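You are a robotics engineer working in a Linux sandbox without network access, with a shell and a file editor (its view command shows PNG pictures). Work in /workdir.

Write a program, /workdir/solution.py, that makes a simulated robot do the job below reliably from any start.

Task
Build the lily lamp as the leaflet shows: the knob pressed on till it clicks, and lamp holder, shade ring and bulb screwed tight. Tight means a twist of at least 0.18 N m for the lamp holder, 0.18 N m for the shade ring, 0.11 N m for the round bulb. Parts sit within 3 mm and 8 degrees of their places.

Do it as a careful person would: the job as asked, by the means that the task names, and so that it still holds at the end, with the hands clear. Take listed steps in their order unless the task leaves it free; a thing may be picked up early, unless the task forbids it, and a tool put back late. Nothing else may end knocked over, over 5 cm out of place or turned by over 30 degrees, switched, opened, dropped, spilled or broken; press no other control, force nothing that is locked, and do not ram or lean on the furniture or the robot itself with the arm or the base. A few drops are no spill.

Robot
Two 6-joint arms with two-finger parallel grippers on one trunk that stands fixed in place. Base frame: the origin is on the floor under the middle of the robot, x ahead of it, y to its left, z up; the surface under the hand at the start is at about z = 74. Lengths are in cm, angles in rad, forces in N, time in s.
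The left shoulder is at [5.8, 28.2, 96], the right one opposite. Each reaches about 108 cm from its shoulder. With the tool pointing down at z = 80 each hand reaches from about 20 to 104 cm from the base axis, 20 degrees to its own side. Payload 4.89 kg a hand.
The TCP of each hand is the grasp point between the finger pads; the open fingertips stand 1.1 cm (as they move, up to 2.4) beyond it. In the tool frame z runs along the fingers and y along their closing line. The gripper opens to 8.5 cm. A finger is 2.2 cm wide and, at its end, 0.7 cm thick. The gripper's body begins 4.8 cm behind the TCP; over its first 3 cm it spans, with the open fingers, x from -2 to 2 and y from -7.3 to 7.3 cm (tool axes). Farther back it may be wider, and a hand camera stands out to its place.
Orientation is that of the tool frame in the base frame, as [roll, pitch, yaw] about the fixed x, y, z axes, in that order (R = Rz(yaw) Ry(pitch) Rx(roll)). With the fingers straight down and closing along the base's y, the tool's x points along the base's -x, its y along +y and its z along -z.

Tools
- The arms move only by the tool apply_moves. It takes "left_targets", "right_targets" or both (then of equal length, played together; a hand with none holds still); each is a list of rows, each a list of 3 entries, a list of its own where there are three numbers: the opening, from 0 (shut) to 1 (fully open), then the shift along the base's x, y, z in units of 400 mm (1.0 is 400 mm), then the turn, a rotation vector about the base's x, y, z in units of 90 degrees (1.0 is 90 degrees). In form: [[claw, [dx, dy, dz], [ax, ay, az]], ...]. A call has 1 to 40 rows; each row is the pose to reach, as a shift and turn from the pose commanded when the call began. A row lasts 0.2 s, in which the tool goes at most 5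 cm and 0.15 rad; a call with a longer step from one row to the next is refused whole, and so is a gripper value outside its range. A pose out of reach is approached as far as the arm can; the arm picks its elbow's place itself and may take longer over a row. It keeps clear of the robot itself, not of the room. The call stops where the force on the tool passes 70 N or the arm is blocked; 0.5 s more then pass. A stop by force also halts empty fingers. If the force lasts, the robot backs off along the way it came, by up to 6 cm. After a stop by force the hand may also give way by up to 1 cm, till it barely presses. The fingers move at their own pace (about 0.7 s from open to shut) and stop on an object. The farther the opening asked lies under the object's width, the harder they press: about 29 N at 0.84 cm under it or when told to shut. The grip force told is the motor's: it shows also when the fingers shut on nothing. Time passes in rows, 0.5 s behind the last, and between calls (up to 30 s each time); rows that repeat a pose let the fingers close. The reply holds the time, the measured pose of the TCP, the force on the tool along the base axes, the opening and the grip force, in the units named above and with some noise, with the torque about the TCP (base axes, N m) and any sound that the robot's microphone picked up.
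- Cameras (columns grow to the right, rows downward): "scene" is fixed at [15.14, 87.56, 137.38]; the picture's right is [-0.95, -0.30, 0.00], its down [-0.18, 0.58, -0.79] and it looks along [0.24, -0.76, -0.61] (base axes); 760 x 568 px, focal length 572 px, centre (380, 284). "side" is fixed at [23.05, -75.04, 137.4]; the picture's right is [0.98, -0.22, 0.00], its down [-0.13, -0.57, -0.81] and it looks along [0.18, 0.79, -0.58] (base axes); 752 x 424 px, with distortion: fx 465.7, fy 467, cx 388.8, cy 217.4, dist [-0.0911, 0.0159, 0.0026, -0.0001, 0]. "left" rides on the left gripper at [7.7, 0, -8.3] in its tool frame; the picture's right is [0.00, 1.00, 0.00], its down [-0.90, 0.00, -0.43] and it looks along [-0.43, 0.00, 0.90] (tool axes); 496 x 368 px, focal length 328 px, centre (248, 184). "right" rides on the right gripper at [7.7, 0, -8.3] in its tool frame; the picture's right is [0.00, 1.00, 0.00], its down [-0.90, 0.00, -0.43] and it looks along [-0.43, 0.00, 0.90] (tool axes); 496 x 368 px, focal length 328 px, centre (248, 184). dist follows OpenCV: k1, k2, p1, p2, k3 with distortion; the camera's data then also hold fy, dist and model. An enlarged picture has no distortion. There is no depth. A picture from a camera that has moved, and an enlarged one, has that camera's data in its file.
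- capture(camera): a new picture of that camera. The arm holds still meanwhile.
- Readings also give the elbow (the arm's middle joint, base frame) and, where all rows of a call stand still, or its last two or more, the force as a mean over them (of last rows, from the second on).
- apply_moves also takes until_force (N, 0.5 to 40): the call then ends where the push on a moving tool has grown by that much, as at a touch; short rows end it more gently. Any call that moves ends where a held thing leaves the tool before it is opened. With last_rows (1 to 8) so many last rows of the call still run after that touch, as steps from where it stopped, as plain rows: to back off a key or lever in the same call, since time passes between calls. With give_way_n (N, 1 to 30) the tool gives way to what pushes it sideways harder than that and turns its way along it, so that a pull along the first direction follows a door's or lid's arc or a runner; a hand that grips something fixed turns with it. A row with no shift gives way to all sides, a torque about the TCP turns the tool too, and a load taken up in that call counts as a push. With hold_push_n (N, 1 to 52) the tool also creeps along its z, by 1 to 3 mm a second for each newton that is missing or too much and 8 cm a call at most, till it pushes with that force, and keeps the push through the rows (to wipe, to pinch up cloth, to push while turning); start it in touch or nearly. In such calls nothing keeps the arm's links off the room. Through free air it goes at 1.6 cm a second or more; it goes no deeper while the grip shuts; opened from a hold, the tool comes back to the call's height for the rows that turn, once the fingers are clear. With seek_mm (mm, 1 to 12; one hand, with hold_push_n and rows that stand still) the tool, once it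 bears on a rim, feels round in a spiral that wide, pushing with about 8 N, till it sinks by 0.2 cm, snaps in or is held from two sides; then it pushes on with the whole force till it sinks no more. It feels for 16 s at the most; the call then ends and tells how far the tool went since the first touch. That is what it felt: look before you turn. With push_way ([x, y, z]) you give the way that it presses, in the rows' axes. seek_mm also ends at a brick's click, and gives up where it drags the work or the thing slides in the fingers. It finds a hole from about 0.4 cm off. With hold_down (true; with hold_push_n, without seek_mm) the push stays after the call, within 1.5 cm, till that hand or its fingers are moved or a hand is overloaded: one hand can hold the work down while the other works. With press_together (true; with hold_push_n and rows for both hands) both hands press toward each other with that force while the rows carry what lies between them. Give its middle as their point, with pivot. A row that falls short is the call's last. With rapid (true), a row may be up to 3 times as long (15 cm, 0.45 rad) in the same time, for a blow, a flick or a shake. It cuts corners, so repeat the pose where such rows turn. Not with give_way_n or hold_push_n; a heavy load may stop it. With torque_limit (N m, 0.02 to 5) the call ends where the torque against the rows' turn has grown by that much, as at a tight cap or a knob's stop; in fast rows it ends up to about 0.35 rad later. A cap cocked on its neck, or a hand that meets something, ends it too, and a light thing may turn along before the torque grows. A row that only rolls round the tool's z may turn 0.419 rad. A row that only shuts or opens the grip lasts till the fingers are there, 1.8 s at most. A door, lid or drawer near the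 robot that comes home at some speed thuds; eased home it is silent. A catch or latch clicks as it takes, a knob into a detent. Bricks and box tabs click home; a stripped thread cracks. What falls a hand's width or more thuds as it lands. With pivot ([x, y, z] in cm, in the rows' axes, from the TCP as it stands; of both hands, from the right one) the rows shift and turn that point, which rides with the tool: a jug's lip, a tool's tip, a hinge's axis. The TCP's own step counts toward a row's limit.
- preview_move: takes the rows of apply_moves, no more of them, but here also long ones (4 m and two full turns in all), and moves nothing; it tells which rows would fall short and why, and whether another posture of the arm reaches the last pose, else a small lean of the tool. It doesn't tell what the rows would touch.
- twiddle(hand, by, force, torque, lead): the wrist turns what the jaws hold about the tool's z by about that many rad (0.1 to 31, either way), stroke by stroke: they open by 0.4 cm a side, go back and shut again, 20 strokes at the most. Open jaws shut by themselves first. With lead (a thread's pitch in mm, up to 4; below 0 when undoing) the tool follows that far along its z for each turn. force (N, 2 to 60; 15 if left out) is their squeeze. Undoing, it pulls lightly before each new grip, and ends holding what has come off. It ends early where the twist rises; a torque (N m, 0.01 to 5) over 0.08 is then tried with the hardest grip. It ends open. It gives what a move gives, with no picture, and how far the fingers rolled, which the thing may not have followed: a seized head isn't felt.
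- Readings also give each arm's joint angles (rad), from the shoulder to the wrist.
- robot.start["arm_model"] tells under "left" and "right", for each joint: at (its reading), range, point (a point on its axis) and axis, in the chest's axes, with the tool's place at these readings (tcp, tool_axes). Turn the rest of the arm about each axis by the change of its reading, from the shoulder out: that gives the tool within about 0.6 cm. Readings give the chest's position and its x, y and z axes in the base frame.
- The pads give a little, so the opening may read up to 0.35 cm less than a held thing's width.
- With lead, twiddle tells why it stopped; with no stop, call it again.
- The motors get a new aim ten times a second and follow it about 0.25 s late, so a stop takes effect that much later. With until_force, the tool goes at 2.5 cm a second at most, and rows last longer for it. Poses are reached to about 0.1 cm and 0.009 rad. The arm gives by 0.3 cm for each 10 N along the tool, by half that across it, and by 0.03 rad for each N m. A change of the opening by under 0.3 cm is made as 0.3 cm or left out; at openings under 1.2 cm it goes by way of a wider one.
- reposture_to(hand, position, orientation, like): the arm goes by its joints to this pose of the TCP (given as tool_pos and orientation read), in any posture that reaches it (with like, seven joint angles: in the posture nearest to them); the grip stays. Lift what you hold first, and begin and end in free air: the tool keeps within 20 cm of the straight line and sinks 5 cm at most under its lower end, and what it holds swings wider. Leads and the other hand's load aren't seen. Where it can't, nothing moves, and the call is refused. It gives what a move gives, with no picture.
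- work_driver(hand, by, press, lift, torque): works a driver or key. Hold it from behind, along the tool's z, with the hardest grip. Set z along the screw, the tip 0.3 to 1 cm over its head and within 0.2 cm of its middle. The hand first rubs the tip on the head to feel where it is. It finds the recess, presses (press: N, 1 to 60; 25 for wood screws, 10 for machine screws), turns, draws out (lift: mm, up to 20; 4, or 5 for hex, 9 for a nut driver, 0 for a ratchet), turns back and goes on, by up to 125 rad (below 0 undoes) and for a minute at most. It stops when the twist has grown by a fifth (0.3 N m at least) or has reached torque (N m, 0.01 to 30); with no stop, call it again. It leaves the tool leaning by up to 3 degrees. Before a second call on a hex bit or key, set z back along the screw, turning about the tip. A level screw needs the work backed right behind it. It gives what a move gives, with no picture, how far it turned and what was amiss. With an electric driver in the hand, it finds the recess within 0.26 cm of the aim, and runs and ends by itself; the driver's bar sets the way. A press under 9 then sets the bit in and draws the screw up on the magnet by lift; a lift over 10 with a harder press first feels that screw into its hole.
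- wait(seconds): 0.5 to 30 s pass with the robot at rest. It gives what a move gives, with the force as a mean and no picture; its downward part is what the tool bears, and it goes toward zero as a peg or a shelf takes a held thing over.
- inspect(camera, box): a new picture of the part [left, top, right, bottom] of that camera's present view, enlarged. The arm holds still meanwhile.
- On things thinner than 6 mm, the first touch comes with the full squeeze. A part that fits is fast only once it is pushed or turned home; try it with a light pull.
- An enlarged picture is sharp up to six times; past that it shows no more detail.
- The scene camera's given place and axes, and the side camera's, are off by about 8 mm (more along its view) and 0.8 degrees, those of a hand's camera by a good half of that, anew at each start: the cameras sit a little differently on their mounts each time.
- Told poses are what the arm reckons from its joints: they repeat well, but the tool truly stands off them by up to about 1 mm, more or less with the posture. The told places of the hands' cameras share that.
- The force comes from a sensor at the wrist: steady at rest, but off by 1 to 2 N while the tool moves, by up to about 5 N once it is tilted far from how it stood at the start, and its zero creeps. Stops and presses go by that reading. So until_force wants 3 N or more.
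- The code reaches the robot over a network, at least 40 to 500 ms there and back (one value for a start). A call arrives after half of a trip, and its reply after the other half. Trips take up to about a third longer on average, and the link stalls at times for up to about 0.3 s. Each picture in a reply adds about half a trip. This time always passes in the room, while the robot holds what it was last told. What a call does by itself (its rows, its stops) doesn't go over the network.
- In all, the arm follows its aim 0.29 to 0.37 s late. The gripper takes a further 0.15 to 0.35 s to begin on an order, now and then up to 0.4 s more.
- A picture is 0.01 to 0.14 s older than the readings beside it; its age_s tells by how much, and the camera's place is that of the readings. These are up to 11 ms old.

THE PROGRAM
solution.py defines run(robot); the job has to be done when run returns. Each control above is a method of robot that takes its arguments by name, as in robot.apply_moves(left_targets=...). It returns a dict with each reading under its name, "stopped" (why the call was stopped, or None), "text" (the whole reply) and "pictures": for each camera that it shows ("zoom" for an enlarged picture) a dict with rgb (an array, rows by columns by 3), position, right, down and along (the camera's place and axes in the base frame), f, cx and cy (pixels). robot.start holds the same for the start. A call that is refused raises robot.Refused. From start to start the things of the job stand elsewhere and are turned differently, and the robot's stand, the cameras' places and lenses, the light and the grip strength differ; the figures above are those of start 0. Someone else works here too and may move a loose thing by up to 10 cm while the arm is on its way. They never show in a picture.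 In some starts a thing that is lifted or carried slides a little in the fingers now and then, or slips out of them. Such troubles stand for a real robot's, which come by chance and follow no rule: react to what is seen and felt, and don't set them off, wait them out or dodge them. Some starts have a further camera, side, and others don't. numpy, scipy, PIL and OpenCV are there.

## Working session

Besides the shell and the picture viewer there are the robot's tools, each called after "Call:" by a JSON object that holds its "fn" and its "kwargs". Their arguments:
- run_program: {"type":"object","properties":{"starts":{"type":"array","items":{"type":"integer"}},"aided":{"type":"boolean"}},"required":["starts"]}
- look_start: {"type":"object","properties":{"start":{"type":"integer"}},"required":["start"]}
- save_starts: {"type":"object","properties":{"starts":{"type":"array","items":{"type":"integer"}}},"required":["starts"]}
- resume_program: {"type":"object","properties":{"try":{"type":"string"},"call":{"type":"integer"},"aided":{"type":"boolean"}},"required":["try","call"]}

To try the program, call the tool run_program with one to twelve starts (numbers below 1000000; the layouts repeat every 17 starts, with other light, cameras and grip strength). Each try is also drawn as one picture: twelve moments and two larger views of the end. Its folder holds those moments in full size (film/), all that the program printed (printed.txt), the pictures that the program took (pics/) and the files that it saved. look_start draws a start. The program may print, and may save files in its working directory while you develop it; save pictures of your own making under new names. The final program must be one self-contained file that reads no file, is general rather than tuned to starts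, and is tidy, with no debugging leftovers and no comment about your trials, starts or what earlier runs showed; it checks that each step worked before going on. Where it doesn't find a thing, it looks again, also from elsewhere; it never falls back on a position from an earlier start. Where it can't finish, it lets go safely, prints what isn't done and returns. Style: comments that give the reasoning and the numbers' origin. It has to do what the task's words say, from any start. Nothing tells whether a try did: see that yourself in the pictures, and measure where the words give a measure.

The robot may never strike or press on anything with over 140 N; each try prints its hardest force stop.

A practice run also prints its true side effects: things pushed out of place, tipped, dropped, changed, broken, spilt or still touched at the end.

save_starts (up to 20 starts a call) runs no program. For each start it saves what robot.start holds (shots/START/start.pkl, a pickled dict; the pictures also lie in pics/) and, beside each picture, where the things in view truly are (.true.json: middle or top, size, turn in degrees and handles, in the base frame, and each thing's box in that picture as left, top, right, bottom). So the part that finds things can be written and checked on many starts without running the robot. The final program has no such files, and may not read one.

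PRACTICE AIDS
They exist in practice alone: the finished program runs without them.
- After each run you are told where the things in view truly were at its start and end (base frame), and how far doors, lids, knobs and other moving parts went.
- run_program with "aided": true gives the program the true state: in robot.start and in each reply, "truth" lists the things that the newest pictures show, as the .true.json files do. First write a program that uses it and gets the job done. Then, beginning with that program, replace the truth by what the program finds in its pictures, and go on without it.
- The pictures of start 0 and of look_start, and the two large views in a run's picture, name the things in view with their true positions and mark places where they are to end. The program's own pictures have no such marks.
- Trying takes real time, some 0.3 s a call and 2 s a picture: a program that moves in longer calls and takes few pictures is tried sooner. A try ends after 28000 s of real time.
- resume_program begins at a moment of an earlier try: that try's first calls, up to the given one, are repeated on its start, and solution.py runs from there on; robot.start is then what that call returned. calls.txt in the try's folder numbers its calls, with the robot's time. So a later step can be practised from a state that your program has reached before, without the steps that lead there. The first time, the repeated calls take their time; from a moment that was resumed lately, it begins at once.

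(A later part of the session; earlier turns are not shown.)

```bash
cd /workdir && cat dev/src/60_bench.py
```

```text
# --------------------------------------------------------------------- the leaflet

class Step:
    """A step of the leaflet. Heights are those of the part's underside over the foot's: where it sits,
    and where it first meets a rim or its thread. A screwed part has a twist that the task asks
    for and a twist to aim at."""

    def __init__(self, kind, height, entry, yaw=0, place=(0, 0), twist=None):
        self.kind, self.twist, self.depth = kind, twist, entry - height
        self.seat = upright((*place, height), yaw * DEG)


# The turns are read off the leaflet's view from above, relative to the knob. Screwing the holder and
# the ring takes the parts under them along by 1 to 4 degrees, so those are set a little the other way.
# The twists aim at least 0.06 N m over what is asked, four times the noise in reading them. The holder
# gets the most: ring and bulb pass their twist on to it, and if it gave way it would take the whorls round.
DRAG = 2
HOLDER_TOP = 14.2 + HOLDER.height
STEPS = [Step(KNOB, FOOT_TOP, FOOT_TOP + SHAFT_LENGTH, place=SHAFT[:2]),
         Step(SLEEVE, 2.2, ROD_TOP), Step(LEAF, 5.0, ROD_TOP, 200 + DRAG),
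         Step(SLEEVE, 6.2, ROD_TOP), Step(LEAF, 9.0, ROD_TOP, 20 + DRAG),
         Step(SLEEVE, 10.2, ROD_TOP), Step(CALYX, 13.0, ROD_TOP, DRAG),
         Step(HOLDER, 14.2, 14.7, twist=(0.18, 0.34)),
         Step(LARGE, 14.8, HOLDER_TOP, DRAG), Step(MEDIUM, 16.0, HOLDER_TOP, 30 + DRAG),
         Step(SMALL, 17.2, HOLDER_TOP, DRAG),
         Step(RING, 18.4, 18.9, twist=(0.18, 0.245)), Step(BULB, 17.5, 18.35, twist=(0.11, 0.17))]

# Large parts of a plain colour are looked for first, so that they can't be taken for smaller ones.
SEARCH_ORDER = (LARGE, MEDIUM, SMALL, CALYX, LEAF, BULB, HOLDER, RING, KNOB, SLEEVE)


# ------------------------------------------------------------ looking at the bench

class Hand(Arm):
    """An arm with its camera, and with its load: a thing whose pose is told in the tool's frame."""

    def __init__(self, link, side):
        super().__init__(link, side)
        self.camera, self.load = Camera(), None
        self.home = self.rolled(pose(PARKING * self.mirror) @ FINGERS_DOWN, 0)

    def held(self, tool):
        return Thing(self.load.kind, tool @ self.load.pose)

    def look(self, at=None, half=None):
        """A picture; if a place is given, enlarged to reach half cm above and below it."""
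        if at is None:
            picture = self.link.call("capture", camera=self.side)["pictures"][self.side]
        else:
            seen = carry(inverse(self.pose @ self.camera.mount), at)
            size = np.minimum(PICTURE_SIZE, 2 * PICTURE_FOCAL * half / seen[2] * PICTURE_SIZE / PICTURE_SIZE[1])
            corner = np.clip((PICTURE_SIZE - size) / 2 + PICTURE_FOCAL * seen[:2] / seen[2], 0, PICTURE_SIZE - size)
            box = np.concatenate([corner, corner + size]).astype(int).tolist()
            picture = self.link.call("inspect", camera=self.side, box=box)["pictures"]["zoom"]
        return View(self.camera, picture, self.pose, self.gap)

    def gaze(self, at, distance, bearing, slant, pixel=(248, 130)):
        """The tool's pose for a look at a place, from a bearing and so far off the upright. The
        usual pixel lies clear of the fingers, 16 degrees from their direction."""
        T = upright((0, 0, 0), bearing + np.pi) @ spin(y=16 * DEG - slant) @ FINGERS_DOWN
        ray = unit(np.append((pixel - PICTURE_SIZE / 2) / PICTURE_FOCAL, 1))
        return shift(*(at - carry(T @ self.camera.mount, distance * ray))) @ T


class Bench:
    """What is known of the board, the lamp and the loose parts, and the looks that find it out."""

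    def __init__(self, link):
        self.hands = [Hand(link, side) for side in ("left", "right")]
        self.board = self.foot = None
        self.mounted = []           # the parts on the lamp, in the foot's frame
        self.loose = []
        self.sighted_by = None      # the hand that has last measured the lamp's place
        self.astray = False         # whether the lamp wasn't where it was expected

    @property
    def lamp(self):
        return assembled(self.foot, self.mounted)

    @property
    def fixtures(self):
        return [Thing(kind, self.board @ T) for kind, T in FIXTURES]

    @property
    def stand(self):
        return self.fixtures[0]

    @property
    def coming(self):
        """The next step's part in its place, as a list. It is kept clear of, as it may already be there."""
        return [Thing(step.kind, self.foot @ step.seat) for step in STEPS[len(self.mounted):][:1]]

    def others(self, thing):
        return [other for other in self.lamp + self.coming + self.fixtures + self.loose if other is not thing]

    def around(self, thing, loose):
        """The things that may hide this one or be taken for it; not the foot, if it lies on that."""
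        on_foot = int(norm((thing.middle - self.foot[:3, 3])[:2]) < FOOT_RADIUS)
        return [other for other in self.lamp[on_foot:] + self.fixtures + loose
                if other is not thing and norm(other.middle - thing.middle) < 25]

    def needed(self, kind):
        return sum(step.kind is kind for step in STEPS[len(self.mounted):])

    # ---- getting about

    def travel(self, hand, B):
        """Straight up, across and straight down to B. The way across is over the lamp's top,
        so it stays free even if somebody has moved things. The other hand makes room first."""
        for other in self.hands:
            if other is not hand:
                self.park(other)
        self.cross(hand, B)

    def park(self, hand):
        if norm(hand.pose[:3, 3] - hand.home[:3, 3]) > 2:
            self.cross(hand, hand.home)

    def cross(self, hand, B):
        """Takes the first free way to B that is all within the arm's reach, or else the one that is most so."""
        A, room = hand.pose, Room(self.board, [], self.lamp + self.coming + self.loose)
        below = max(T[2, 3] - hand.held(T).cloud()[:, 2].min() for T in (A, B)) if hand.load else 0
        lowest = max(thing.cloud()[:, 2].max() for thing in self.lamp + self.coming) + max(below, 3) + 2

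        def free(T):
            return (room.hand_room(T, hand.gap) > 1 and room.room_for(hand.solve(T)[1]) > JOINT_RADIUS
                    and (not hand.load or room.room_for(hand.held(T).cloud(0.6)) > 1))

        ways = []
        for height in lowest + np.arange(0, 25, 4):
            for (up, out), (down, back) in itertools.product(hand.climbs(A, height), hand.climbs(B, height)):
                across = hand.arc((up + out)[-1], (down + back)[-1])
                if across and all(map(free, out + across + back)):
                    ways.append(up + out + across + (down + back)[-2::-1] + [B])
                    if all(map(hand.reaches, ways[-1])):
                        return hand.follow(ways[-1])
        if not ways:
            raise OutOfReach(f"the {hand.side} arm has no free way")
        return hand.follow(min(ways, key=lambda way: sum(not hand.reaches(T) for T in way)))

    def close_views(self, hands, at, half, marks, screens, slant):
        """Two enlarged pictures of a place by one hand, from at least 28 degrees apart. The marks
        should show past the screens; the first picture is taken near the given slant."""
        room, distance = Room(self.board, [], self.others(None)), max(24, 3 * half)
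        options = []
        for hand, tilt, bearing in itertools.product(hands, np.array([0, 15, 30, 45]) * DEG, np.arange(12) * 30 * DEG):
            T = hand.gaze(at, distance, bearing, tilt)
            if hand.reaches(T) and hand.sign * T[1, 3] < FARTHEST_ACROSS:
                to_camera = inverse(T @ hand.camera.mount)
                unseen = hidden(carry(to_camera, marks), triangles_of([thing.model for thing in screens], to_camera))
                options.append((3 * unseen.mean() + 0.02 * hand.sign * at[1], tilt, hand, T))
        views, roll = [], 0.0
        for wanted in (slant, 30 * DEG):
            options.sort(key=lambda o: o[0] + abs(o[1] - wanted) + 0.1 * abs(o[2].roll_at(o[3]) - roll))
            for _, _, hand, T in options:
                way = unit((T @ hand.camera.mount)[:3, 3] - at)
                if (all(view.camera is hand.camera and way @ unit(view.eye[:3, 3] - at) < np.cos(28 * DEG) for view in views)
                        and all(room.suits(hand, X) and room.hand_room(X, hand.gap) > 2.5 for X in above(T, (0, 4, 8)))):
                    with contextlib.suppress(OutOfReach):
                        self.travel(hand, T)
                        views.append(hand.look(at, half))
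                        roll = hand.roll
                        break
        return views

    # ---- the first look

    def find_workplace(self):
        """Finds the board and the foot from high above, where nothing can be in the arms' way."""
        for x in (56, 44, 68):
            views = []
            for hand in self.hands:
                T = hand.gaze(np.array([x, 4 - 24 * hand.sign, BOARD_LEVEL]), 66, -hand.sign * np.pi / 2, 0)
                start = raised(hand.pose, 112)
                hand.follow(hand.line(hand.pose, start) + hand.arc(start, T))
                views.append(hand.look())
            self.board = find_board(views)
            if self.board is not None:
                for view in views:
                    balance(view, self.board)
                self.foot = find_lamp(views, self.board, [], 0.0)
            if self.foot is not None:
                return
        raise Setback("the board with the lamp's foot isn't to be seen")

    def calibrate_camera(self, hand):
        """Six looks at the foot, at other rolls, distances, slants and places in the picture."""
        at, views = carry(self.foot, 6 * UP), []
        room = Room(self.board, [], self.lamp)
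        for roll, distance, slant, pixel in ((-2.4, 27, 16, (248, 130)), (-0.8, 36, 16, (130, 110)), (0.8, 27, 16, (330, 130)),
                                             (2.4, 36, 16, (248, 170)), (0, 30, 36, (248, 130)), (0, 30, -4, (248, 130))):
            side = hand.rolled(pose(at + 20 * UP) @ FINGERS_DOWN, roll)[:3, 0]
            T = raised(hand.gaze(at, distance, np.arctan2(side[1], side[0]), slant * DEG, pixel), BOARD_LEVEL + ROD_TOP + 6)
            if room.suits(hand, T) and room.hand_room(T, hand.gap) > 2:
                self.travel(hand, T)
                views.append(hand.look(at, 8))
        foot, _ = calibrate(views, self.foot, (1.0, 0.6, 0.3, 0.15))
        foot, worth = calibrate(views, find_lamp_yaw(views, self.board, foot, []), (0.15, 0.07, 0.04))
        if worth < 0.45:
            hand.camera.mount, self.foot = NOMINAL_MOUNT, None
            raise Setback(f"the foot's pictures don't fit the {hand.side} camera")
        self.foot, self.sighted_by = foot, hand

    # ---- taking stock

    def survey(self, places, height):
        """Pictures straight down on these places of the board's frame."""
        views = []
        for x, y in places:
            at = carry(self.board, (x, y, 0))
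            hand = self.hands[int(y < 0)]
            for bearing in hand.sign * np.array([-90, 180, 90, 0]) * DEG:
                T = hand.gaze(at, height, bearing, 0)
                if hand.reaches(T):
                    self.travel(hand, T)
                    views.append(hand.look())
                    break
        return views

    def lamp_views(self, hand):
        """Close pictures that show the knob's place and the lamp's top, if any can."""
        things = self.lamp + self.coming
        top = max(ROD_TOP, *(thing.pose[2, 3] - BOARD_LEVEL + thing.kind.height for thing in things))
        marks = carry(self.foot, [SHAFT + 1.8 * UP, (0, 0, top + 0.2)])
        return self.close_views([hand], carry(self.foot, 0.5 * top * UP), 0.7 * top, marks, things, 30 * DEG)

    def sight_lamp(self, hand, screens=()):
        """Measures the lamp's place with the hand that is to work on it, so that most
        of that arm's own error cancels. Gives the pictures."""
        views, foot = self.lamp_views(hand), self.foot
        if self.astray:
            foot, _ = fit_lamp(views, foot, [], [], (1, 1, 0.01, 0.01), (1.0, 0.6, 0.3, 0.15))
            foot = find_lamp_yaw(views, self.board, foot, self.mounted)
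        foot, worth = fit_lamp(views, foot, self.mounted, [thing.model for thing in screens],
                               (0.3, 0.3, 0.003, 0.05), (0.4, 0.2, 0.1, 0.05))
        self.correct_foot(foot, len(worth) > 50 and worth.mean() > 0.4)
        self.sighted_by = hand
        return views

    def correct_foot(self, foot, fits):
        """Takes a new measure of the foot's pose. Two pictures tell its turn only to about
        2 degrees, far worse than the six of the calibration, so a smaller change is taken for noise."""
        self.astray = not fits
        if self.astray:
            raise Setback("the lamp isn't where it was")
        turn = wrap(yaw_of(foot) - yaw_of(self.foot))
        self.foot = upright((*foot[:2, 3], BOARD_LEVEL), yaw_of(self.foot) + turn * (abs(turn) > 2.5 * DEG))

    def find_threaded(self, views):
        """The next step's part if close pictures of the lamp show it there, at whatever turn; else None."""
        part, screens, best = self.coming[0], [thing.model for thing in self.lamp], (0.0, None)
        for turn in np.arange(0, part.kind.period + 1e-6, 12 * DEG):
            seen, worth = fit_thing(Thing(part.kind, part.pose @ spin(z=turn)), views, screens,
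                                    (0.1, 0.1, 0.3, 0.03, 0.03, 0.1), (0.5, 0.3, 0.15, 0.08, 0.05))
            if tilt_of(seen.pose) < 6 * DEG and norm((seen.pose - part.pose)[:2, 3]) < 0.4:
                best = max(best, (worth + colour_share(seen, views, self.board, screens), seen), key=lambda entry: entry[0])
            if best[0] > 1.3:
                break
        return Thing(part.kind, best[1].pose, threaded=True) if best[0] > 1.0 else None

    def examine(self, guess, beside):
        """A loose part's exact pose from close by, or None if it isn't there."""
        cloud, near = guess.cloud(0.6), self.around(guess, beside)
        views = self.close_views(self.hands, guess.middle, guess.kind.shape.radius + 1.5,
                                 cloud[::len(cloud) // 30 + 1], self.lamp + near, 0.0)
        return measure(guess, views, self.board, near) if len(views) == 2 else None

    def take_stock(self):
        """Finds the lamp and measures all parts that are still to go onto it. What a
        round of pictures doesn't show is sought in the next, from other places."""
        self.loose = []
        rounds = (([(-4, y) for y in (42, 24, 6, -6, -24, -42)], 42),
                  ([(x, y) for y in (50, 30, 12, -12, -30, -50) for x in (-16, 10)], 42),
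                  ([(x, y) for y in (60, 20, -20, -60) for x in (-10, 20)], 56))
        for number, (places, height) in enumerate(rounds):
            views = self.survey(places, height)
            if number == 0:
                self.board = fit_board(views, self.board, (1.0, 0.4, 0.2))
                self.loose += filter(None, [self.find_threaded(self.find_lamp_again(views))])
            guesses = []
            for kind in SEARCH_ORDER:
                missing = self.needed(kind) - sum(thing.kind is kind for thing in self.loose)
                if missing > 0:     # from the second round on it may also have fallen onto the foot
                    guesses += search(views, kind, missing, self.board, self.lamp[int(number > 0):] + self.loose + guesses)
            guesses.sort(key=lambda guess: guess.middle[1])
            while guesses:
                thing = self.examine(guesses.pop(), self.loose + guesses)
                if thing:
                    self.loose.append(thing)
            if len(self.loose) >= len(STEPS) - len(self.mounted):
                return

    def find_lamp_again(self, views):
        """Finds the lamp in pictures from above, measures its place, and gives the close pictures of it."""
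        foot = find_lamp(views, self.board, self.mounted, yaw_of(self.foot))
        if foot is None and self.astray:
            raise Setback("the lamp isn't to be seen")
        foot = self.foot if foot is None else foot      # the close pictures will tell
        hand = self.hands[int(foot[1, 3] < 0)]
        if self.astray or norm(foot[:2, 3] - self.foot[:2, 3]) > 1.5:
            self.foot, self.astray = foot, bool(self.mounted)
            if not self.mounted:    # only the calibration tells the turn as finely as the knob needs it
                self.calibrate_camera(hand)
        return self.sight_lamp(hand, self.coming)
```

```bash
cd /workdir && cat dev/src/70_build.py
```

```text
# ------------------------------------------------------------------------ building

ATTEMPTS = 5        # at each step
HOVER = 3.0         # how high over its way in a held part is measured
STROKE = 2.75       # the roll on either side of a screwing stroke; 40 rows of ROW_TURN allow 2.8
STROKE_PUSH = 4     # keeps a part on its thread, and the foot on the board
RISEN = 0.1         # a twist (N m) that is twice what a free thread takes


class Builder:
    """Takes the parts and puts them onto the lamp."""

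    def __init__(self, robot):
        self.link = Link(robot)
        self.bench = Bench(self.link)
        self.tried = []         # plans that have been begun; after a setback another grip is chosen
        self.taken = None       # the part in hand, as it lay

    # ---- choosing

    def plan(self, thing, goals, straight=False):
        bench = self.bench
        rest = [other for other in bench.loose if other is not thing]
        fast = bench.lamp + bench.fixtures
        return best_plan(bench.hands, thing, goals, Room(bench.board, [thing], rest + fast),
                         Room(bench.board, fast, rest), Room(bench.board, [], bench.lamp), straight, self.tried)

    def free_spots(self, thing):
        """Three places on the board with room for a thing and the hand, roomy and near ones first."""
        bench = self.bench
        tree = cKDTree(np.vstack([other.cloud(0.6)[:, :2] for other in bench.others(thing)]))
        places = carry(bench.board, [(x, y, 0) for x in np.arange(-10, 11, 2) for y in np.arange(-36, 37, 2)])
        room = np.minimum(tree.query(places[:, :2])[0] - thing.kind.shape.radius, 8)
        # With the tool upright an arm can't come within 28 cm of its base.
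        out = np.min([norm((places - hand.base)[:, :2]) for hand in bench.hands], axis=0) > 34
        spots = []
        for i in np.argsort(0.05 * norm(places - thing.middle) - room):
            if room[i] > 1.5 and out[i] and all(norm(places[i] - spot) > 6 for spot in spots + [thing.middle]):
                spots.append(places[i])
        return spots[:3]

    def resting_poses(self, thing):
        """Ways to leave a thing, each at any turn: upright if that can be, else as it lies now."""
        kind, spots = thing.kind, self.free_spots(thing)
        standing = ([Thing(kind, self.bench.stand.pose)] if kind is BULB
                    else [resting(kind, np.eye(3), spot, BOARD_LEVEL) for spot in spots])
        lying = [resting(kind, squared(thing)[0][:3, :3], spot, BOARD_LEVEL) for spot in spots]
        for left in standing + lying * int(tilt_of(thing.pose) > 10 * DEG):
            yield [pose(left.middle) @ spin(z=turn) @ pose(-left.middle) @ left.pose for turn in np.arange(0, 360, 15) * DEG]

    def detour(self, thing):
        """A plan that leaves a thing in the open, where it is easier to take, or None."""
        return next(filter(None, (self.plan(thing, goals) for goals in self.resting_poses(thing))), None)

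    # ---- taking and putting down

    def take(self, plan):
        """Takes a part up, after a last look on the way down: somebody may have moved it."""
        bench, hand, thing = self.bench, plan.arm, plan.thing
        known = min(bench.loose, key=lambda other: norm(other.middle - thing.middle))
        self.tried.append(plan)
        hand.set_fingers(width_of(thing.kind) + PLAY)
        bench.travel(hand, way_in(plan.pick, thing.threaded)[0])
        screens = [other.model for other in bench.around(known, bench.loose)]
        view = hand.look(thing.middle, thing.kind.shape.radius + 1.5)
        seen, worth = fit_thing(thing, [view], screens, (0.2, 0.2, 0.003, 0.001, 0.001, 0.03), (0.3, 0.15, 0.08, 0.05))
        if worth < 0.4 or colour_share(seen, [view], bench.board, screens) < 0.3:
            raise Setback(f"the {thing.kind.name} isn't where it was")
        P = seen.pose @ inverse(thing.pose) @ plan.pick
        start, near, over = way_in(P, thing.threaded)
        try:
            stopped = hand.play(hand.line(hand.pose, near, 0.5) + hand.line(near, over, 0.5) + hand.line(over, P, 0.25),
                                until_force=4)
            if stopped and norm(hand.pose[:3, 3] - P[:3, 3]) > 0.25:
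                raise Setback(f"the hand touched something on its way to the {thing.kind.name}")
            held = inverse(hand.pose) @ seen.pose
            hand.set_fingers(0)
            if abs(hand.gap - width_of(thing.kind)) > 0.3:
                hand.set_fingers(width_of(thing.kind) + PLAY)
                raise Setback(f"the fingers didn't get the {thing.kind.name}")
            hand.load, self.taken = Thing(thing.kind, shift(y=-carry(held, grip_centre(thing.kind))[1]) @ held), thing
            bench.loose.remove(known)
        finally:
            back = over if norm(hand.pose[:3, 3] - P[:3, 3]) < 2 else hand.pose
            hand.follow(hand.line(hand.pose, back, 0.7) + hand.line(back, start, 2))

    @staticmethod
    def check_grip(hand, kind):
        if hand.gap < width_of(kind) - 0.4:
            hand.load = None
            raise Setback(f"the {kind.name} isn't between the fingers")

    def measure_load(self, hand):
        """Measures how the part sits in the fingers. The pads keep it centred between them and,
        unless it is a ball, square to them; it can slide along them and swing about their closing line."""
        kind, tool = hand.load.kind, hand.pose
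        self.check_grip(hand, kind)
        part, closing = hand.held(tool), tool[:3, 1]
        across = unit(np.cross(closing, part.pose[:3, 2]))
        frame = pose(carry(part.pose, grip_centre(kind)), np.stack([across, closing, np.cross(across, closing)], 1))
        doubt = (0.2, 0.02, 0.2, 0.06 if kind is BULB else 0.005, 0.06, 0.1)
        view = hand.look(part.middle, kind.shape.radius + 1)
        screens = [thing.model for thing in self.bench.lamp + [self.bench.stand]]

        def fitted(change):
            guess = Thing(kind, frame @ change @ inverse(frame) @ part.pose)
            return fit_thing(guess, [view], screens, doubt, (0.3, 0.15, 0.08, 0.04), frame)

        seen, worth = fitted(np.eye(4))
        if worth < 0.7:
            changes = [change for way in (-1, 1) for change in (
                shift(x=0.5 * way), shift(z=0.5 * way), spin(y=0.15 * way), spin(z=0.12 * way), spin(z=0.25 * way))]
            seen, worth = max([(seen, worth + 0.03)] + [fitted(change) for change in changes], key=lambda entry: entry[1])
        if worth < 0.4:
            raise Setback(f"the {kind.name} doesn't sit in the fingers as it was taken")
        # One picture tells the distance only by the size, to about 2 mm. Unless the part has
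        # plainly slid, the distance at which it was taken is the better guess.
        slide, ray = carry(seen.pose, grip_centre(kind)) - frame[:3, 3], unit(frame[:3, 3] - view.eye[:3, 3])
        doubtful = ray * (ray @ slide) * (norm(slide) < 0.25)
        hand.load = Thing(kind, inverse(tool) @ shift(*-doubtful) @ seen.pose)

    def lower(self, hand, goal, depth=0.0):
        """Brings the held part down till it touches at a goal that lies so deep under a rim that
        it has to pass. Tells whether it got past the rim.

        A stop takes effect a quarter of a second late, so the steps are short where a touch is
        expected: the foot tips over at 4 N sideways on the rod's top. The bores leave less play
        than the arm's own error, so a part that catches on the rim is felt in."""
        kind = hand.load.kind

        def height():
            return hand.held(hand.pose).pose[2, 3] - goal[2, 3]

        def sink(to, force, step):
            touched = height() > to and hand.feel(to - height(), force, step)
            self.check_grip(hand, kind)
            return touched

        hand.go(raised(goal @ inverse(hand.load.pose), hand.pose[2, 3]))
        if depth and (sink(depth + 0.5, 3.5, 0.4) or sink(depth - 0.7, 3.5, 0.1)):
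            if kind is KNOB:    # it is tight from the shaft's top on, and clicks at 10 to 20 N
                sink(-2.2, 25, 0.1)
                if self.link.clicked:
                    return True
            else:
                hand.seek(4)
            self.measure_load(hand)     # a part that swings in the fingers feels as if it sank
            if height() > depth - 0.45 or tilt_of(hand.held(hand.pose).pose) > 12 * DEG:
                return False
        sink(0.5, 10 if depth else 3.5, 0.4)
        sink(-0.7, 4, 0.1)
        return True

    @staticmethod
    def release(hand, kind):
        """Opens the fingers and draws them straight up."""
        hand.set_fingers(width_of(kind) + PLAY)
        hand.load = None
        hand.go(shift(z=3) @ hand.pose, 1.0)

    def depth_of(self, goal):
        """How deep a place to leave a part lies under a rim: only the bulb's stand has one."""
        return STAND.height if norm(goal[:3, 3] - self.bench.stand.pose[:3, 3]) < 1 else 0.0

    def move_aside(self, plan):
        """Moves a part to another place on the board, or the bulb into its stand."""
        bench, hand, kind, depth = self.bench, plan.arm, plan.thing.kind, self.depth_of(plan.goal)
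        self.take(plan)
        bench.travel(hand, shift(z=depth + HOVER) @ plan.goal @ inverse(hand.load.pose))
        self.measure_load(hand)
        if not self.lower(hand, plan.goal, depth):
            raise Setback(f"the {kind.name} doesn't go into its stand")
        self.release(hand, kind)
        thing = bench.examine(Thing(kind, plan.goal), bench.loose)
        if thing is None:
            raise Setback(f"the {kind.name} isn't where it was put down")
        bench.loose.append(thing)

    def put_down(self, hand):
        """Leaves the held part at the first free place that its grip allows, or else where it came from."""
        bench, kind = self.bench, hand.load.kind
        room = Room(bench.board, bench.fixtures, bench.lamp + bench.loose)

        def allowed(goal):
            way = above(goal @ inverse(hand.load.pose))
            return all(room.suits(hand, T) for T in way) and room.way_room(way, width_of(kind) + PLAY) >= LEAST_ROOM

        places = (next(filter(allowed, goals), None) for goals in self.resting_poses(self.taken))
        for goal in itertools.chain((goal for goal in places if goal is not None), [self.taken.pose]):
            with contextlib.suppress(OutOfReach):
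                bench.travel(hand, shift(z=self.depth_of(goal) + HOVER) @ goal @ inverse(hand.load.pose))
                if self.lower(hand, goal, self.depth_of(goal)):
                    return self.release(hand, kind)
        raise Setback(f"there is no place to put the {kind.name} down")

    def empty_hands(self):
        for hand in self.bench.hands:
            if hand.load:
                hand.set_fingers(0)
                if hand.gap > width_of(hand.load.kind) - 0.4:
                    self.put_down(hand)
            hand.load = None
            if hand.opening == 0:
                hand.set_fingers(hand.gap + PLAY)

    # ---- pressing and screwing

    def press(self, hand, step):
        """Presses the knob home with shut fingertips, as it would only slide between the pads."""
        bench = self.bench
        top, room = carry(bench.foot @ step.seat, KNOB.height * UP), Room(bench.board, bench.lamp[:1], bench.loose)
        # The tool leans a little, so that only one edge of the fingertips meets the knob's middle.
        poses = [pose(top) @ spin(z=way) @ spin(y=lean) @ FINGERS_DOWN @ shift(x=1.1 * np.sign(lean), z=-tip_reach(0))
                 for lean in (10 * DEG, -10 * DEG, 20 * DEG, -20 * DEG) for way in np.arange(0, 360, 30) * DEG]
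        poses = [T for T in poses if room.suits(hand, T) and room.way_room(above(T), 0) > 1]
        if not poses:
            raise Setback("the knob can't be reached from above")
        hand.set_fingers(0)
        bench.travel(hand, shift(z=1.5) @ poses[0])
        # Push fits take up to 30 N, under which the arm gives 1 to 2 cm.
        hand.feel(-4.5, 35, 0.1)
        hand.go(shift(z=3) @ hand.pose, 1.0)

    @staticmethod
    def turn_about(hand, centre, angle, **options):
        """Turns the tool about the upright through a centre, clockwise from above for a positive angle."""
        start, count = hand.pose, int(np.ceil(abs(angle) / ROW_TURN))
        return hand.play([pose(centre) @ spin(z=-angle * (i + 1) / count) @ pose(-centre) @ start
                          for i in range(count)], **options)

    def stroke(self, hand, centre):
        """Turns as far as the wrist goes, under a light push. Tells whether the twist has risen."""
        return self.turn_about(hand, centre, STROKE - hand.roll, hold_push_n=STROKE_PUSH, torque_limit=RISEN) is not None

    def start_thread(self, hand, step, goal):
        """Sets the held part onto its thread and turns it. Tells whether it then withstands a pull
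        of 5 N, half of what would lift the lamp."""
        self.lower(hand, shift(z=step.depth) @ goal)
        self.stroke(hand, goal[:3, 3])
        self.check_grip(hand, step.kind)
        return hand.feel(0.8, STROKE_PUSH + 5, 0.1)

    def tighten(self, hand, step, centre):
        """Grips, and turns in small steps with a reading at rest after each, since a stop by torque
        comes up to 0.35 rad late. Gives the greatest twist, as a mean of three readings."""
        zero = np.mean([self.link.call("wait", seconds=0.5)[f"{hand.side}_moment"][2] for _ in range(4)])
        hand.set_fingers(0)
        # The foot slips on the board at 0.3 N m; this push of about 8 N nearly doubles that.
        hand.play([shift(z=-0.25) @ hand.pose])
        readings, twists = [0.0, 0.0], []
        for _ in range(45):
            self.turn_about(hand, centre, 0.028)
            readings.append(hand.read("moment")[2] - zero)
            twists.append(np.mean(readings[-3:]))
            # If it hasn't risen for ten steps, the fingers are slipping, or the part isn't down yet.
            if twists[-1] > step.twist[1] or (len(twists) > 15 and twists[-1] < twists[-11] + 0.02):
                break
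        return max(twists)

    def screw(self, hand, step):
        """Turns a part down in strokes till the twist rises, and tightens it. The threads take up to five turns."""
        kind, seat, risen = step.kind, self.bench.foot @ step.seat, False
        T = seat @ grip(kind, 0, 0, GRIPS[kind][1][0] + 0.2, False)
        if norm(hand.pose[:3, 3] - T[:3, 3]) > 5:
            hand.set_fingers(width_of(kind) + PLAY)
            self.bench.travel(hand, hand.rolled(shift(z=3) @ T, -STROKE))
        for _ in range(10):
            hand.set_fingers(width_of(kind) + PLAY)
            hand.go(hand.rolled(T, hand.roll), 0.5)
            hand.twist(-STROKE - hand.roll)
            hand.go(hand.rolled(T, -STROKE))
            twist = self.tighten(hand, step, seat[:3, 3]) if risen else 0.0
            if twist > step.twist[0] + 0.04:
                return self.release(hand, kind)
            if twist < RISEN:       # a part that is nearly tight gets only a new grip; a stroke would overdo it
                hand.set_fingers(0)
                self.check_grip(hand, kind)
                risen = self.stroke(hand, seat[:3, 3])
        raise Setback(f"the {kind.name} doesn't get tight")

    # ---- the steps

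    def plan_step(self, step):
        """The best way to do a step. If there is none, the part or a neighbour is first moved aside."""
        bench = self.bench
        for _ in range(4):
            things = [thing for thing in bench.loose if thing.kind is step.kind]
            things = [thing for thing in things if thing.threaded] or things
            if not things:
                raise Setback(f"the {step.kind.name} isn't to be seen")
            plans = [self.plan(thing, alike(step.kind, bench.foot @ step.seat), bool(step.twist)) for thing in things]
            if any(plans):
                return min(filter(None, plans), key=lambda plan: plan.cost)
            gaps = {other: cKDTree(things[0].cloud(0.6)).query(other.cloud(0.6))[0].min() for other in bench.loose}
            neighbours = [other for other in sorted(gaps, key=gaps.get) if gaps[other] < 6 and other not in things]
            plan = next(filter(None, map(self.detour, things + neighbours)), None)
            if plan is None:
                break
            self.move_aside(plan)
        self.tried.clear()
        raise Setback(f"the {step.kind.name} can't be taken as it lies")

    def aim_at_lamp(self, hand, step):
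        """A last look past the held part, from almost the posture in which it goes on."""
        bench = self.bench
        view = hand.look(carry(bench.foot, 0.5 * (step.seat[2, 3] + step.depth) * UP), 8)
        foot, worth = fit_lamp([view], bench.foot, bench.mounted, [hand.held(hand.pose).model],
                               (0.1, 0.1, 0.003, 0.001), (0.2, 0.1, 0.05))
        if len(worth) > 50:
            bench.correct_foot(foot, worth.mean() > 0.3)

    def put_on(self, step):
        """Takes a step's part and leaves it on the lamp. Gives the hand that did it."""
        bench = self.bench
        plan = self.plan_step(step)
        hand, seat = plan.arm, inverse(bench.foot) @ plan.goal
        if bench.sighted_by is not hand:
            bench.sight_lamp(hand)
        self.take(plan)
        if step.twist:
            seat = seat @ spin(z=hand.roll_at(bench.foot @ seat @ inverse(hand.load.pose)) + STROKE)
        for _ in range(3):
            bench.travel(hand, shift(z=step.depth + HOVER) @ bench.foot @ seat @ inverse(hand.load.pose))
            self.measure_load(hand)
            self.aim_at_lamp(hand, step)
            goal = bench.foot @ seat
            if self.start_thread(hand, step, goal) if step.twist else self.lower(hand, goal, step.depth):
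                self.release(hand, step.kind)
                return hand
        raise Setback(f"the {step.kind.name} doesn't go on")

    def mount(self, step):
        """Does one step of the leaflet and checks it in close pictures."""
        bench, kind = self.bench, step.kind
        # A part that may already be fast on the lamp is never lifted again: the lamp would come along.
        begun = [thing for thing in bench.loose if thing.threaded and (step.twist or kind is KNOB)]
        if begun:
            hand = bench.sighted_by
            bench.loose.remove(begun[0])
        else:
            self.link.clicked = False
            hand = self.put_on(step)
        if step.twist:
            self.screw(hand, step)
            bench.sighted_by = None     # the foot may have gone along a little
        elif kind is KNOB and not self.link.clicked:
            self.press(hand, step)
        self.confirm(hand, step)
        bench.mounted.append(Thing(kind, step.seat))

    def confirm(self, hand, step):
        """Looks whether a step's part sits within a part of what the task allows: 3 mm and 8 degrees."""
        bench, kind = self.bench, step.kind
        part = bench.find_threaded(bench.lamp_views(hand))
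        if part is None:
            raise Setback(f"the {kind.name} isn't on the lamp")
        off = inverse(bench.foot @ step.seat) @ part.pose
        if abs(off[2, 3]) > 0.25 or (kind.period and abs(wrap(yaw_of(off), kind.period)) > 4 * DEG):
            raise Setback(f"the {kind.name} doesn't sit right")
        return part

    def get_ready(self):
        bench = self.bench
        self.empty_hands()
        if bench.foot is None:
            bench.find_workplace()
        for hand in bench.hands:
            if hand.camera.mount is NOMINAL_MOUNT:
                bench.calibrate_camera(hand)
        bench.take_stock()

    def step_back(self):
        """Takes the hands well away from the lamp, and tells which petals a last look finds turned."""
        bench, hand = self.bench, self.bench.hands[0]
        self.empty_hands()
        if bench.foot is None:
            return []
        bench.park(hand)
        things = bench.lamp
        views = bench.close_views([hand], carry(bench.foot, 12 * UP), 15, carry(bench.foot, [SHAFT]), things, 45 * DEG)
        turned_off = []
        for part in things[1:]:
            if part.kind in (LARGE, MEDIUM, SMALL):
                screens = [other.model for other in things if other is not part]
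                seen, _ = fit_thing(part, views, screens, (0.1, 0.1, 0.1, 0.01, 0.01, 0.2), (0.8, 0.4, 0.2, 0.1))
                if abs(yaw_of(inverse(part.pose) @ seen.pose) + DRAG * DEG) > 8 * DEG:
                    turned_off.append(part.kind.name)
        return turned_off

    def build(self):
        """Goes through the steps. After a setback it frees its hands and looks at everything anew."""
        bench, setbacks = self.bench, [0] * len(STEPS)
        while len(bench.mounted) < len(STEPS) and max(setbacks) < ATTEMPTS:
            try:
                self.get_ready()
                while len(bench.mounted) < len(STEPS):
                    self.mount(STEPS[len(bench.mounted)])
            except Setback as setback:
                setbacks[len(bench.mounted)] += 1
                print(f"Step {len(bench.mounted) + 1}: {setback}.")
        left = [step.kind.name for step in STEPS[len(bench.mounted):]]
        try:
            left += [f"{name} (turned too far)" for name in self.step_back()]
        except Setback as setback:
            print(f"While clearing the hands: {setback}.")
        print("Not done: " + ", ".join(left) + "." if left else "The lamp is built.")


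def run(robot):
    Builder(robot).build()
```

```bash
cd /workdir && cat dev/debug.py dev/mk.py dev/summ.py dev/ed.py dev/t30.py dev/t35.py dev/rv.py dev/slips.py
```

```text
# ======================= DEV ONLY =======================
import pickle, time, traceback, os, sys
np.set_printoptions(precision=2, suppress=True, linewidth=200)
KN={'stem sleeve':SLEEVE,'stem leaf':LEAF,'green star calyx':CALYX,'large petal whorl':LARGE,'medium petal whorl':MEDIUM,'small petal whorl':SMALL,'lamp holder':HOLDER,'shade ring':RING,'round bulb':BULB,'dimmer knob':KNOB,'lamp foot':FOOT}
KINDS={k.name:k for k in list(KN.values())+[STAND,PEG]}
class DBG: n=0; t=0; truth={}; last=[]; shots=[]; states={}; f=None; job=None; tag=''; events=[]
def log(*a):
    if DBG.f is None: DBG.f=open('log.txt','w')
    print('%4d %6.1f'%(DBG.n,DBG.t),*[('%.2f'%x if isinstance(x,(float,np.floating)) else x) for x in a],file=DBG.f,flush=True)
_print=print
def print(*a,**k):
    if 'file' not in k: log('PRINT',*a)
    _print(*a,**k)
def box_mid(th):
    k=th.kind
    return carry(th.pose,[{LEAF:4.05,CALYX:0.52}.get(k,0),0,{LEAF:1.3,LARGE:1.9,MEDIUM:2.2,SMALL:2.4,FOOT:7.5}.get(k,k.shape.middle[2] if k is not CALYX else 0.6)])
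def vs(th,truth=None):
    c=[t for t in (DBG.last if truth is None else truth) if KN.get(t['name']) is th.kind]
    if not c: return 'no truth'
    t=min(c,key=lambda t:norm(box_mid(th)-t['centre'])); k=th.kind
    if k is CALYX: th=min([Thing(k,T) for T in alike(k,th.pose)],key=lambda o:norm(box_mid(o)-t['centre']))
    return 'err %s tilt %.0f/%d'%(box_mid(th)-t['centre'],tilt_of(th.pose)/DEG,t['tilt'])+(' yawerr %.1f'%(wrap(yaw_of(th.pose)-t['yaw']*DEG,k.period)/DEG) if k.period else '')
_call=Link.call
def call(self,name,**a):
    try: r=_call(self,name,**a)
    finally: DBG.n+=1
    DBG.t=r.get('t',DBG.t)
    if r.get('truth'): DBG.last=r['truth']
    if r.get('heard'): log('  heard',r['heard'])
    if r.get('stopped') and 'grew' not in r['stopped'] and 'as much as was asked' not in r['stopped']: log('  stopped',r['stopped'])
    return r
Link.call=call
def wrapm(cls,name,after=None,before=None):
    f=getattr(cls,name)
    def g(*a,**k):
        old=DBG.tag
        if name not in('look','feel','play','turn_about'): DBG.tag=name
        pre=before(*a,**k) if before else None
        try: r=f(*a,**k)
        finally: DBG.tag=old
        if after: after(r,pre,*a,**k)
        return r
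    setattr(cls,name,g)
def flat(things): return [(t.kind.name,t.pose) for t in things]
def state():
    b=DBG.job.bench
    return dict(board=b.board,foot=b.foot,mounted=flat(b.mounted),loose=flat(b.loose),sighted=b.sighted_by and b.sighted_by.side,
                cams={h.side:dict(vars(h.camera)) for h in b.hands},loads={h.side:h.load and flat([h.load])[0] for h in b.hands},opening={h.side:h.opening for h in b.hands},taken=DBG.job.taken and flat([DBG.job.taken]))
def restore(job,s):
    b=job.bench; b.board,b.foot=s['board'],s['foot']; un=lambda l:[Thing(KINDS[n],T) for n,T in l]
    b.mounted,b.loose=un(s['mounted']),un(s['loose']); job.taken=un(s['taken'])[0] if isinstance(s['taken'],list) else None
    for h in b.hands:
        vars(h.camera).update(s['cams'][h.side]); h.load=s['loads'][h.side] and un([s['loads'][h.side]])[0]; h.opening=s['opening'][h.side]
        if h.side==s['sighted']: b.sighted_by=h
def after_look(v,pre,hand,*a,**k):
    DBG.shots.append(dict(n=DBG.n,tag=DBG.tag,side=hand.side,tool=v.tool,gap=v.gap,f=v.focal,c=v.centre+0.5,truth=DBG.last,state=state()))
wrapm(Hand,'look',after_look)
def mark(label):
    DBG.states[DBG.n]=state(); log('==',label)
wrapm(Bench,'find_workplace',lambda r,p,b:log('board',b.board[:2,3],yaw_of(b.board)/DEG,'foot',b.foot[:2,3]))
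wrapm(Bench,'calibrate_camera',lambda r,p,b,h:log('calib',h.side,(inverse(NOMINAL_MOUNT)@h.camera.mount)[:3,3],rotvec(inverse(NOMINAL_MOUNT)@h.camera.mount)/DEG,vs(b.lamp[0])))
wrapm(Bench,'examine',lambda r,p,b,g,*a:log('examine',g.kind.name,g.middle,'->',r and r.middle,r and 'tilt %.0f'%(tilt_of(r.pose)/DEG),r and vs(r)))
wrapm(Bench,'take_stock',lambda r,p,b,*a:log('stock',len(b.loose),'+',len(b.mounted)),lambda b,*a:mark('take_stock'))
wrapm(Bench,'survey'); wrapm(Builder,'step_back',None,lambda j:mark('step_back'))
wrapm(Bench,'sight_lamp',lambda r,p,b,h,*a:log('  sight',h.side,'moved',b.foot[:2,3]-p[:2,3],wrap(yaw_of(b.foot)-yaw_of(p))/DEG,vs(b.lamp[0])),lambda b,h,*a:b.foot)
wrapm(Bench,'lamp_views')
wrapm(Bench,'find_threaded',lambda r,*a:log('  threaded',r and vs(r)))
wrapm(Builder,'put_down',None,lambda j,h:mark('put_down'))
wrapm(Builder,'press',lambda r,p,j,h,s:log('  pressed',j.link.clicked),lambda j,h,s:mark('press'))
wrapm(Builder,'screw',None,lambda j,h,s:mark('screw'))
wrapm(Builder,'mount',None,lambda j,s:mark('mount %d %s'%(len(j.bench.mounted),s.kind.name)))
def lean(T): return '%.0f'%(lean_of(T)/DEG)
wrapm(Builder,'take',lambda r,p,j,pl:log('  took gap',pl.arm.gap),lambda j,p:log('  take',p.thing.kind.name,p.arm.side,p.thing.middle,'lean',lean(p.pick),lean(p.goal@inverse(p.thing.pose)@p.pick),'cost',p.cost))
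wrapm(Builder,'move_aside',None,lambda j,p:log('  move_aside',p.goal[:3,3],'tilt',tilt_of(p.goal)/DEG))
def after_load(r,old,j,h):
    c=grip_centre(old.kind); log('  load moved',carry(h.load.pose,c)-carry(old.pose,c),rotvec(h.load.pose@inverse(old.pose))/DEG,'old',vs(Thing(old.kind,h.pose@old.pose)),'new',vs(h.held(h.pose)))
wrapm(Builder,'measure_load',after_load,lambda j,h:h.load)
wrapm(Builder,'aim_at_lamp',lambda r,p,j,h,s:log('  aim moved',j.bench.foot[:2,3]-p[:2,3],wrap(yaw_of(j.bench.foot)-yaw_of(p))/DEG,vs(j.bench.lamp[0])),lambda j,h,s:j.bench.foot)
def felt(r,p,h,*a,**k):
    log('    feel' if len(a)>1 else '    seek',r,np.array(a),'bottom',(h.held(h.pose).pose if h.load else h.pose)[:3,3]-DBG.job.bench.foot[:3,3],'F',h.read('contact_force'),'' if len(a)>1 else h.link.readings['text'].split('chest axes')[-1].split('\n',1)[-1][:300].replace('\n',' | '))
wrapm(Arm,'feel',felt); wrapm(Arm,'seek',felt)
def turned_log(r,p,h,c,angle,*a,**k):
    if abs(angle)>0.1: log('    turn',bool(r),'roll',h.roll,'z',p-BOARD_LEVEL,h.pose[2,3]-BOARD_LEVEL,'F',h.read('contact_force'),'M',h.read('moment'),'gap',h.gap)
    else: DBG.events.append(float(h.read('moment')[2]))
wrapm(Builder,'turn_about',turned_log,lambda h,*a,**k:h.pose[2,3]); Builder.turn_about=staticmethod(Builder.turn_about)
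def after_screw(*a): log('    ramp',np.array(DBG.events)); DBG.events=[]
wrapm(Builder,'tighten',after_screw)
wrapm(Builder,'confirm',lambda r,p,j,h,s:log('  confirm seen',vs(r),'SEAT',vs(Thing(s.kind,j.bench.foot@s.seat))))
_fit_thing=fit_thing
def fit_thing(thing,views,*a,**k):
    r=_fit_thing(thing,views,*a,**k)
    if DBG.tag in('take','measure_load','find_threaded','step_back'): log('    fit',DBG.tag,'worth',r[1],'shift',r[0].middle-thing.middle,'turn',rotvec(r[0].pose@inverse(thing.pose))/DEG)
    return r
_fit_lamp=fit_lamp
def fit_lamp(*a,**k):
    r=_fit_lamp(*a,**k); log('    fit_lamp n',len(r[1]),'worth',r[1].mean() if len(r[1]) else 0.); return r
_colour_share=colour_share
def colour_share(*a,**k):
    r=_colour_share(*a,**k); log('    colour',float(r)); return r
_follow=Arm.follow
def follow(self,path):
    try: _follow(self,path)
    except Setback as e: log('  FOLLOW',e,path[-1][:3,3],self.pose[:3,3],self.link.readings['text'].split('chest axes')[-1][-300:].replace('\n',' | ')); raise
Arm.follow=follow
_init=Builder.__init__
def init(self,robot): _init(self,robot); DBG.job=self
Builder.__init__=init
_run=run
def run(robot):
    try:
        if 'RESUME' in globals():
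            d=pickle.loads(RESUME[0]); DBG.n=RESUME[1]
            job=Builder(robot); restore(job,d); resumed(job)
        else: _run(robot)
    except Exception: log(traceback.format_exc()); _print(traceback.format_exc()[-300:])
    finally:
        log('END',np.array(DBG.events)); pickle.dump(dict(shots=DBG.shots,states=DBG.states),open('dbg.pkl','wb'))
def resumed(job):
    ready=job.get_ready
    def skip(): job.get_ready=ready
    job.get_ready=skip; job.build()
# python dev/mk.py [final | RUN CALL [extra.py]]  -> solution.py
import sys,glob,pickle
s=''.join(open(f).read() for f in sorted(glob.glob('/workdir/dev/src/*.py')))
a=sys.argv[1:]
if a[:1]!=['final']:
    s+=open('/workdir/dev/debug.py').read()
    if len(a)>=2:
        d=pickle.load(open(f'/workdir/runs/{a[0]}/dbg.pkl','rb'))['states'][int(a[1])]
        s+='\nRESUME=(%r,%d)\n'%(pickle.dumps(d),int(a[1]))
    for f in a:
        if f.endswith('.py'): s+=open(f).read()
open('/workdir/solution.py','w').write(s); compile(s,'s','exec')
# python dev/summ.py 021 : one block per run
import sys,glob,re,pickle,numpy as np
for run in sorted(glob.glob(f'/workdir/runs/{sys.argv[1]}_*'),key=lambda r:int(r.split('start')[-1])):
    try: L=open(run+'/log.txt').read().split('\n')
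    except OSError: print(run,open(run+'/printed.txt').read()); continue
    n=int(run.split('start')[-1]); print('#',run.split('/')[-1],'layout',n%17,L[-2][:14],'seeks',sum(' seek ' in l for l in L),'aside',sum('move_aside' in l for l in L),'press',sum('== press' in l for l in L),
      'ramps',[ '%.2f/%d'%(np.mean([float(x) for x in m.split()[-3:]]),len(m.split())) for m in re.findall(r'ramp \[([^\]]*)\]','\n'.join(L)) if m.strip()])
    for l in L:
        if 'PRINT' in l and 'is built' not in l or 'Error' in l or 'Traceback' in l or ('heard' in l and 'snap' not in l) or ('stopped' in l and 'sank' not in l): print('   ',l[:170])
    d=pickle.load(open(run+'/dbg.pkl','rb')); seen={}
    for s in d['shots']:
        for t in s['truth']: seen[t['name']]=t
    if 'lamp foot' in seen:
        f=seen['lamp foot']['yaw']; w=lambda n,p,o:round((seen[n]['yaw']-f-o+p/2)%p-p/2) if n in seen else None
        print('    foot',f,'calyx',w('green star calyx',72,0),'whorls',w('large petal whorl',60,0),w('medium petal whorl',60,30),w('small petal whorl',60,0),'z',[seen[n]['centre'][2] for n in('dimmer knob','lamp holder','shade ring','round bulb') if n in seen])
def sub(f,a,b):
    f='/workdir/dev/src/'+f if '/' not in f else f
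    s=open(f).read(); assert s.count(a)==1,(f,s.count(a),a); open(f,'w').write(s.replace(a,b))
def span(f,a,b,new):
    f='/workdir/dev/src/'+f
    s=open(f).read(); assert s.count(a)==1,(f,s.count(a),a); i=s.index(a); j=s.index(b,i+1) if b else len(s); open(f,'w').write(s[:i]+new+s[j:])
exec(open('/workdir/dev/t22.py').read())
def builder_of(run,n):
    d=pickle.load(open(f'/workdir/runs/{run}/dbg.pkl','rb')); s=d['states'][n]
    j=Builder.__new__(Builder); j.bench=bench_of(s); j.tried=[]; j.taken=None
    for h in j.bench.hands: vars(h.camera).update(s['cams'][h.side])
    return j,d
if __name__=='__main__':
    j,d=builder_of('021_start32',451); b=j.bench
    Bench.travel=lambda s,h,T:print(h.side,T[:3,3],'lean',lean_of(T)/DEG,h.solve(T)[0],'\n',h.solve(T)[1])
    Hand.look=lambda *a:None
    b.lamp_views(b.hands[1]); print(b.foot[:3,3])
    j,d=builder_of('021_start30',407); b=j.bench
    ring=[t for t in b.loose if t.kind is RING][0]
    p=j.detour(ring); 
    for T in way_in(p.pick,False): b.travel(p.arm,T)
exec(open('/workdir/dev/t30.py').read().split("if __name__")[0])
S=rv('021_start34'); s=S[532]; v=s.view; load=things([s['state']['loads']['right']])[0]
class H: 
    pose=s['tool']; gap=4.1
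    def look(self,*a): return v
    def held(self,T): return Thing(BULB,T@self.load.pose)
h=H(); h.load=load
j,d=builder_of('021_start34',518); j.measure_load(h); print(tilt_of(h.held(h.pose).pose)/DEG,h.held(h.pose).pose[:3,3])
s=S[539]; v=s.view; h.pose=s['tool']; h.load=Thing(BULB,inverse(h.pose)@upright(j.bench.stand.pose[:3,3]+[0,0,0.1]));j.measure_load(h); print(tilt_of(h.held(h.pose).pose)/DEG,h.held(h.pose).pose[:3,3])
cv2.imwrite('/workdir/v/a.png',np.hstack([cv2.imread(S[n]['file']) for n in (527,532,539)]))
# review helpers: python -i or exec; rv(run) -> shots with views
import glob,sys,pickle,time,json
for f in sorted(glob.glob('/workdir/dev/src/*.py')): exec(compile(open(f).read(),f,'exec'))
exec(open('/workdir/dev/vis.py').read())
_s=open('/workdir/dev/debug.py').read()
exec(_s[_s.index('KN='):_s.index('class DBG')]); exec(_s[_s.index('def box_mid'):_s.index('_call=Link.call')])
def things(l): return [Thing(KINDS[n],T) for n,T in l]
class Shot(dict):
    def view(s):
        cam=Camera(); vars(cam).update(s['state']['cams'][s['side']])
        rgb=cv2.imread(s['file'])[...,::-1]
        return View(cam,dict(rgb=rgb,f=s['f'],cx=s['c'][0],cy=s['c'][1]),s['tool'],s['gap'])
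    @property
    def lamp(s): return assembled(s['state']['foot'],things(s['state']['mounted']))
    @property
    def loose(s): return things(s['state']['loose'])
    @property
    def board(s): return s['state']['board']
    @property
    def fixtures(s): return [Thing(k,s.board@T) for k,T in FIXTURES]
    @property
    def held(s):
        l=s['state']['loads'][s['side']]; return l and Thing(KINDS[l[0]],s['tool']@l[1])
def rv(run):
    run=glob.glob(f'/workdir/runs/*{run}')[-1] if '/' not in run else run
    shots=[Shot(s) for s in pickle.load(open(run+'/dbg.pkl','rb'))['shots']]
    files=[f for f in sorted(glob.glob(run+'/pics/*.png'),key=lambda f:int(f.split('/')[-1].split('_')[0])) if '/000_' not in f]
    for s,f in zip(shots,files[-len(shots):]): s['file']=f
    assert len(files)>=len(shots),(len(files),len(shots))
    return {s['n']:s for s in shots}
import sys,glob,re,numpy as np
for b in sys.argv[1:]:
  for run in sorted(glob.glob(f'/workdir/runs/{b}_*')):
    kind=None; first=False
    for l in open(run+'/log.txt'):
        m=re.search(r'  take (.*?) (left|right) .*lean (\d+)',l)
        if m: kind=m[1]+' lean '+m[3]; first=True
        if 'load moved' in l:
            v=[np.array(x.split(),float) for x in re.findall(r'\[([^\]]*)\]',l)]; t=re.findall(r'tilt (\d+)/(\d+)',l)
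            fold=lambda x:min(int(x),abs(180-int(x)))
            if len(v)==4 and (np.linalg.norm(v[2])>0.2 or np.linalg.norm(v[3])>0.2 or abs(fold(t[0][0])-fold(t[0][1]))>3 or abs(fold(t[1][0])-fold(t[1][1]))>2): print(run[-7:],kind,'FIRST' if first else '',l.strip()[:170].replace('load moved',''))
            first=False
```

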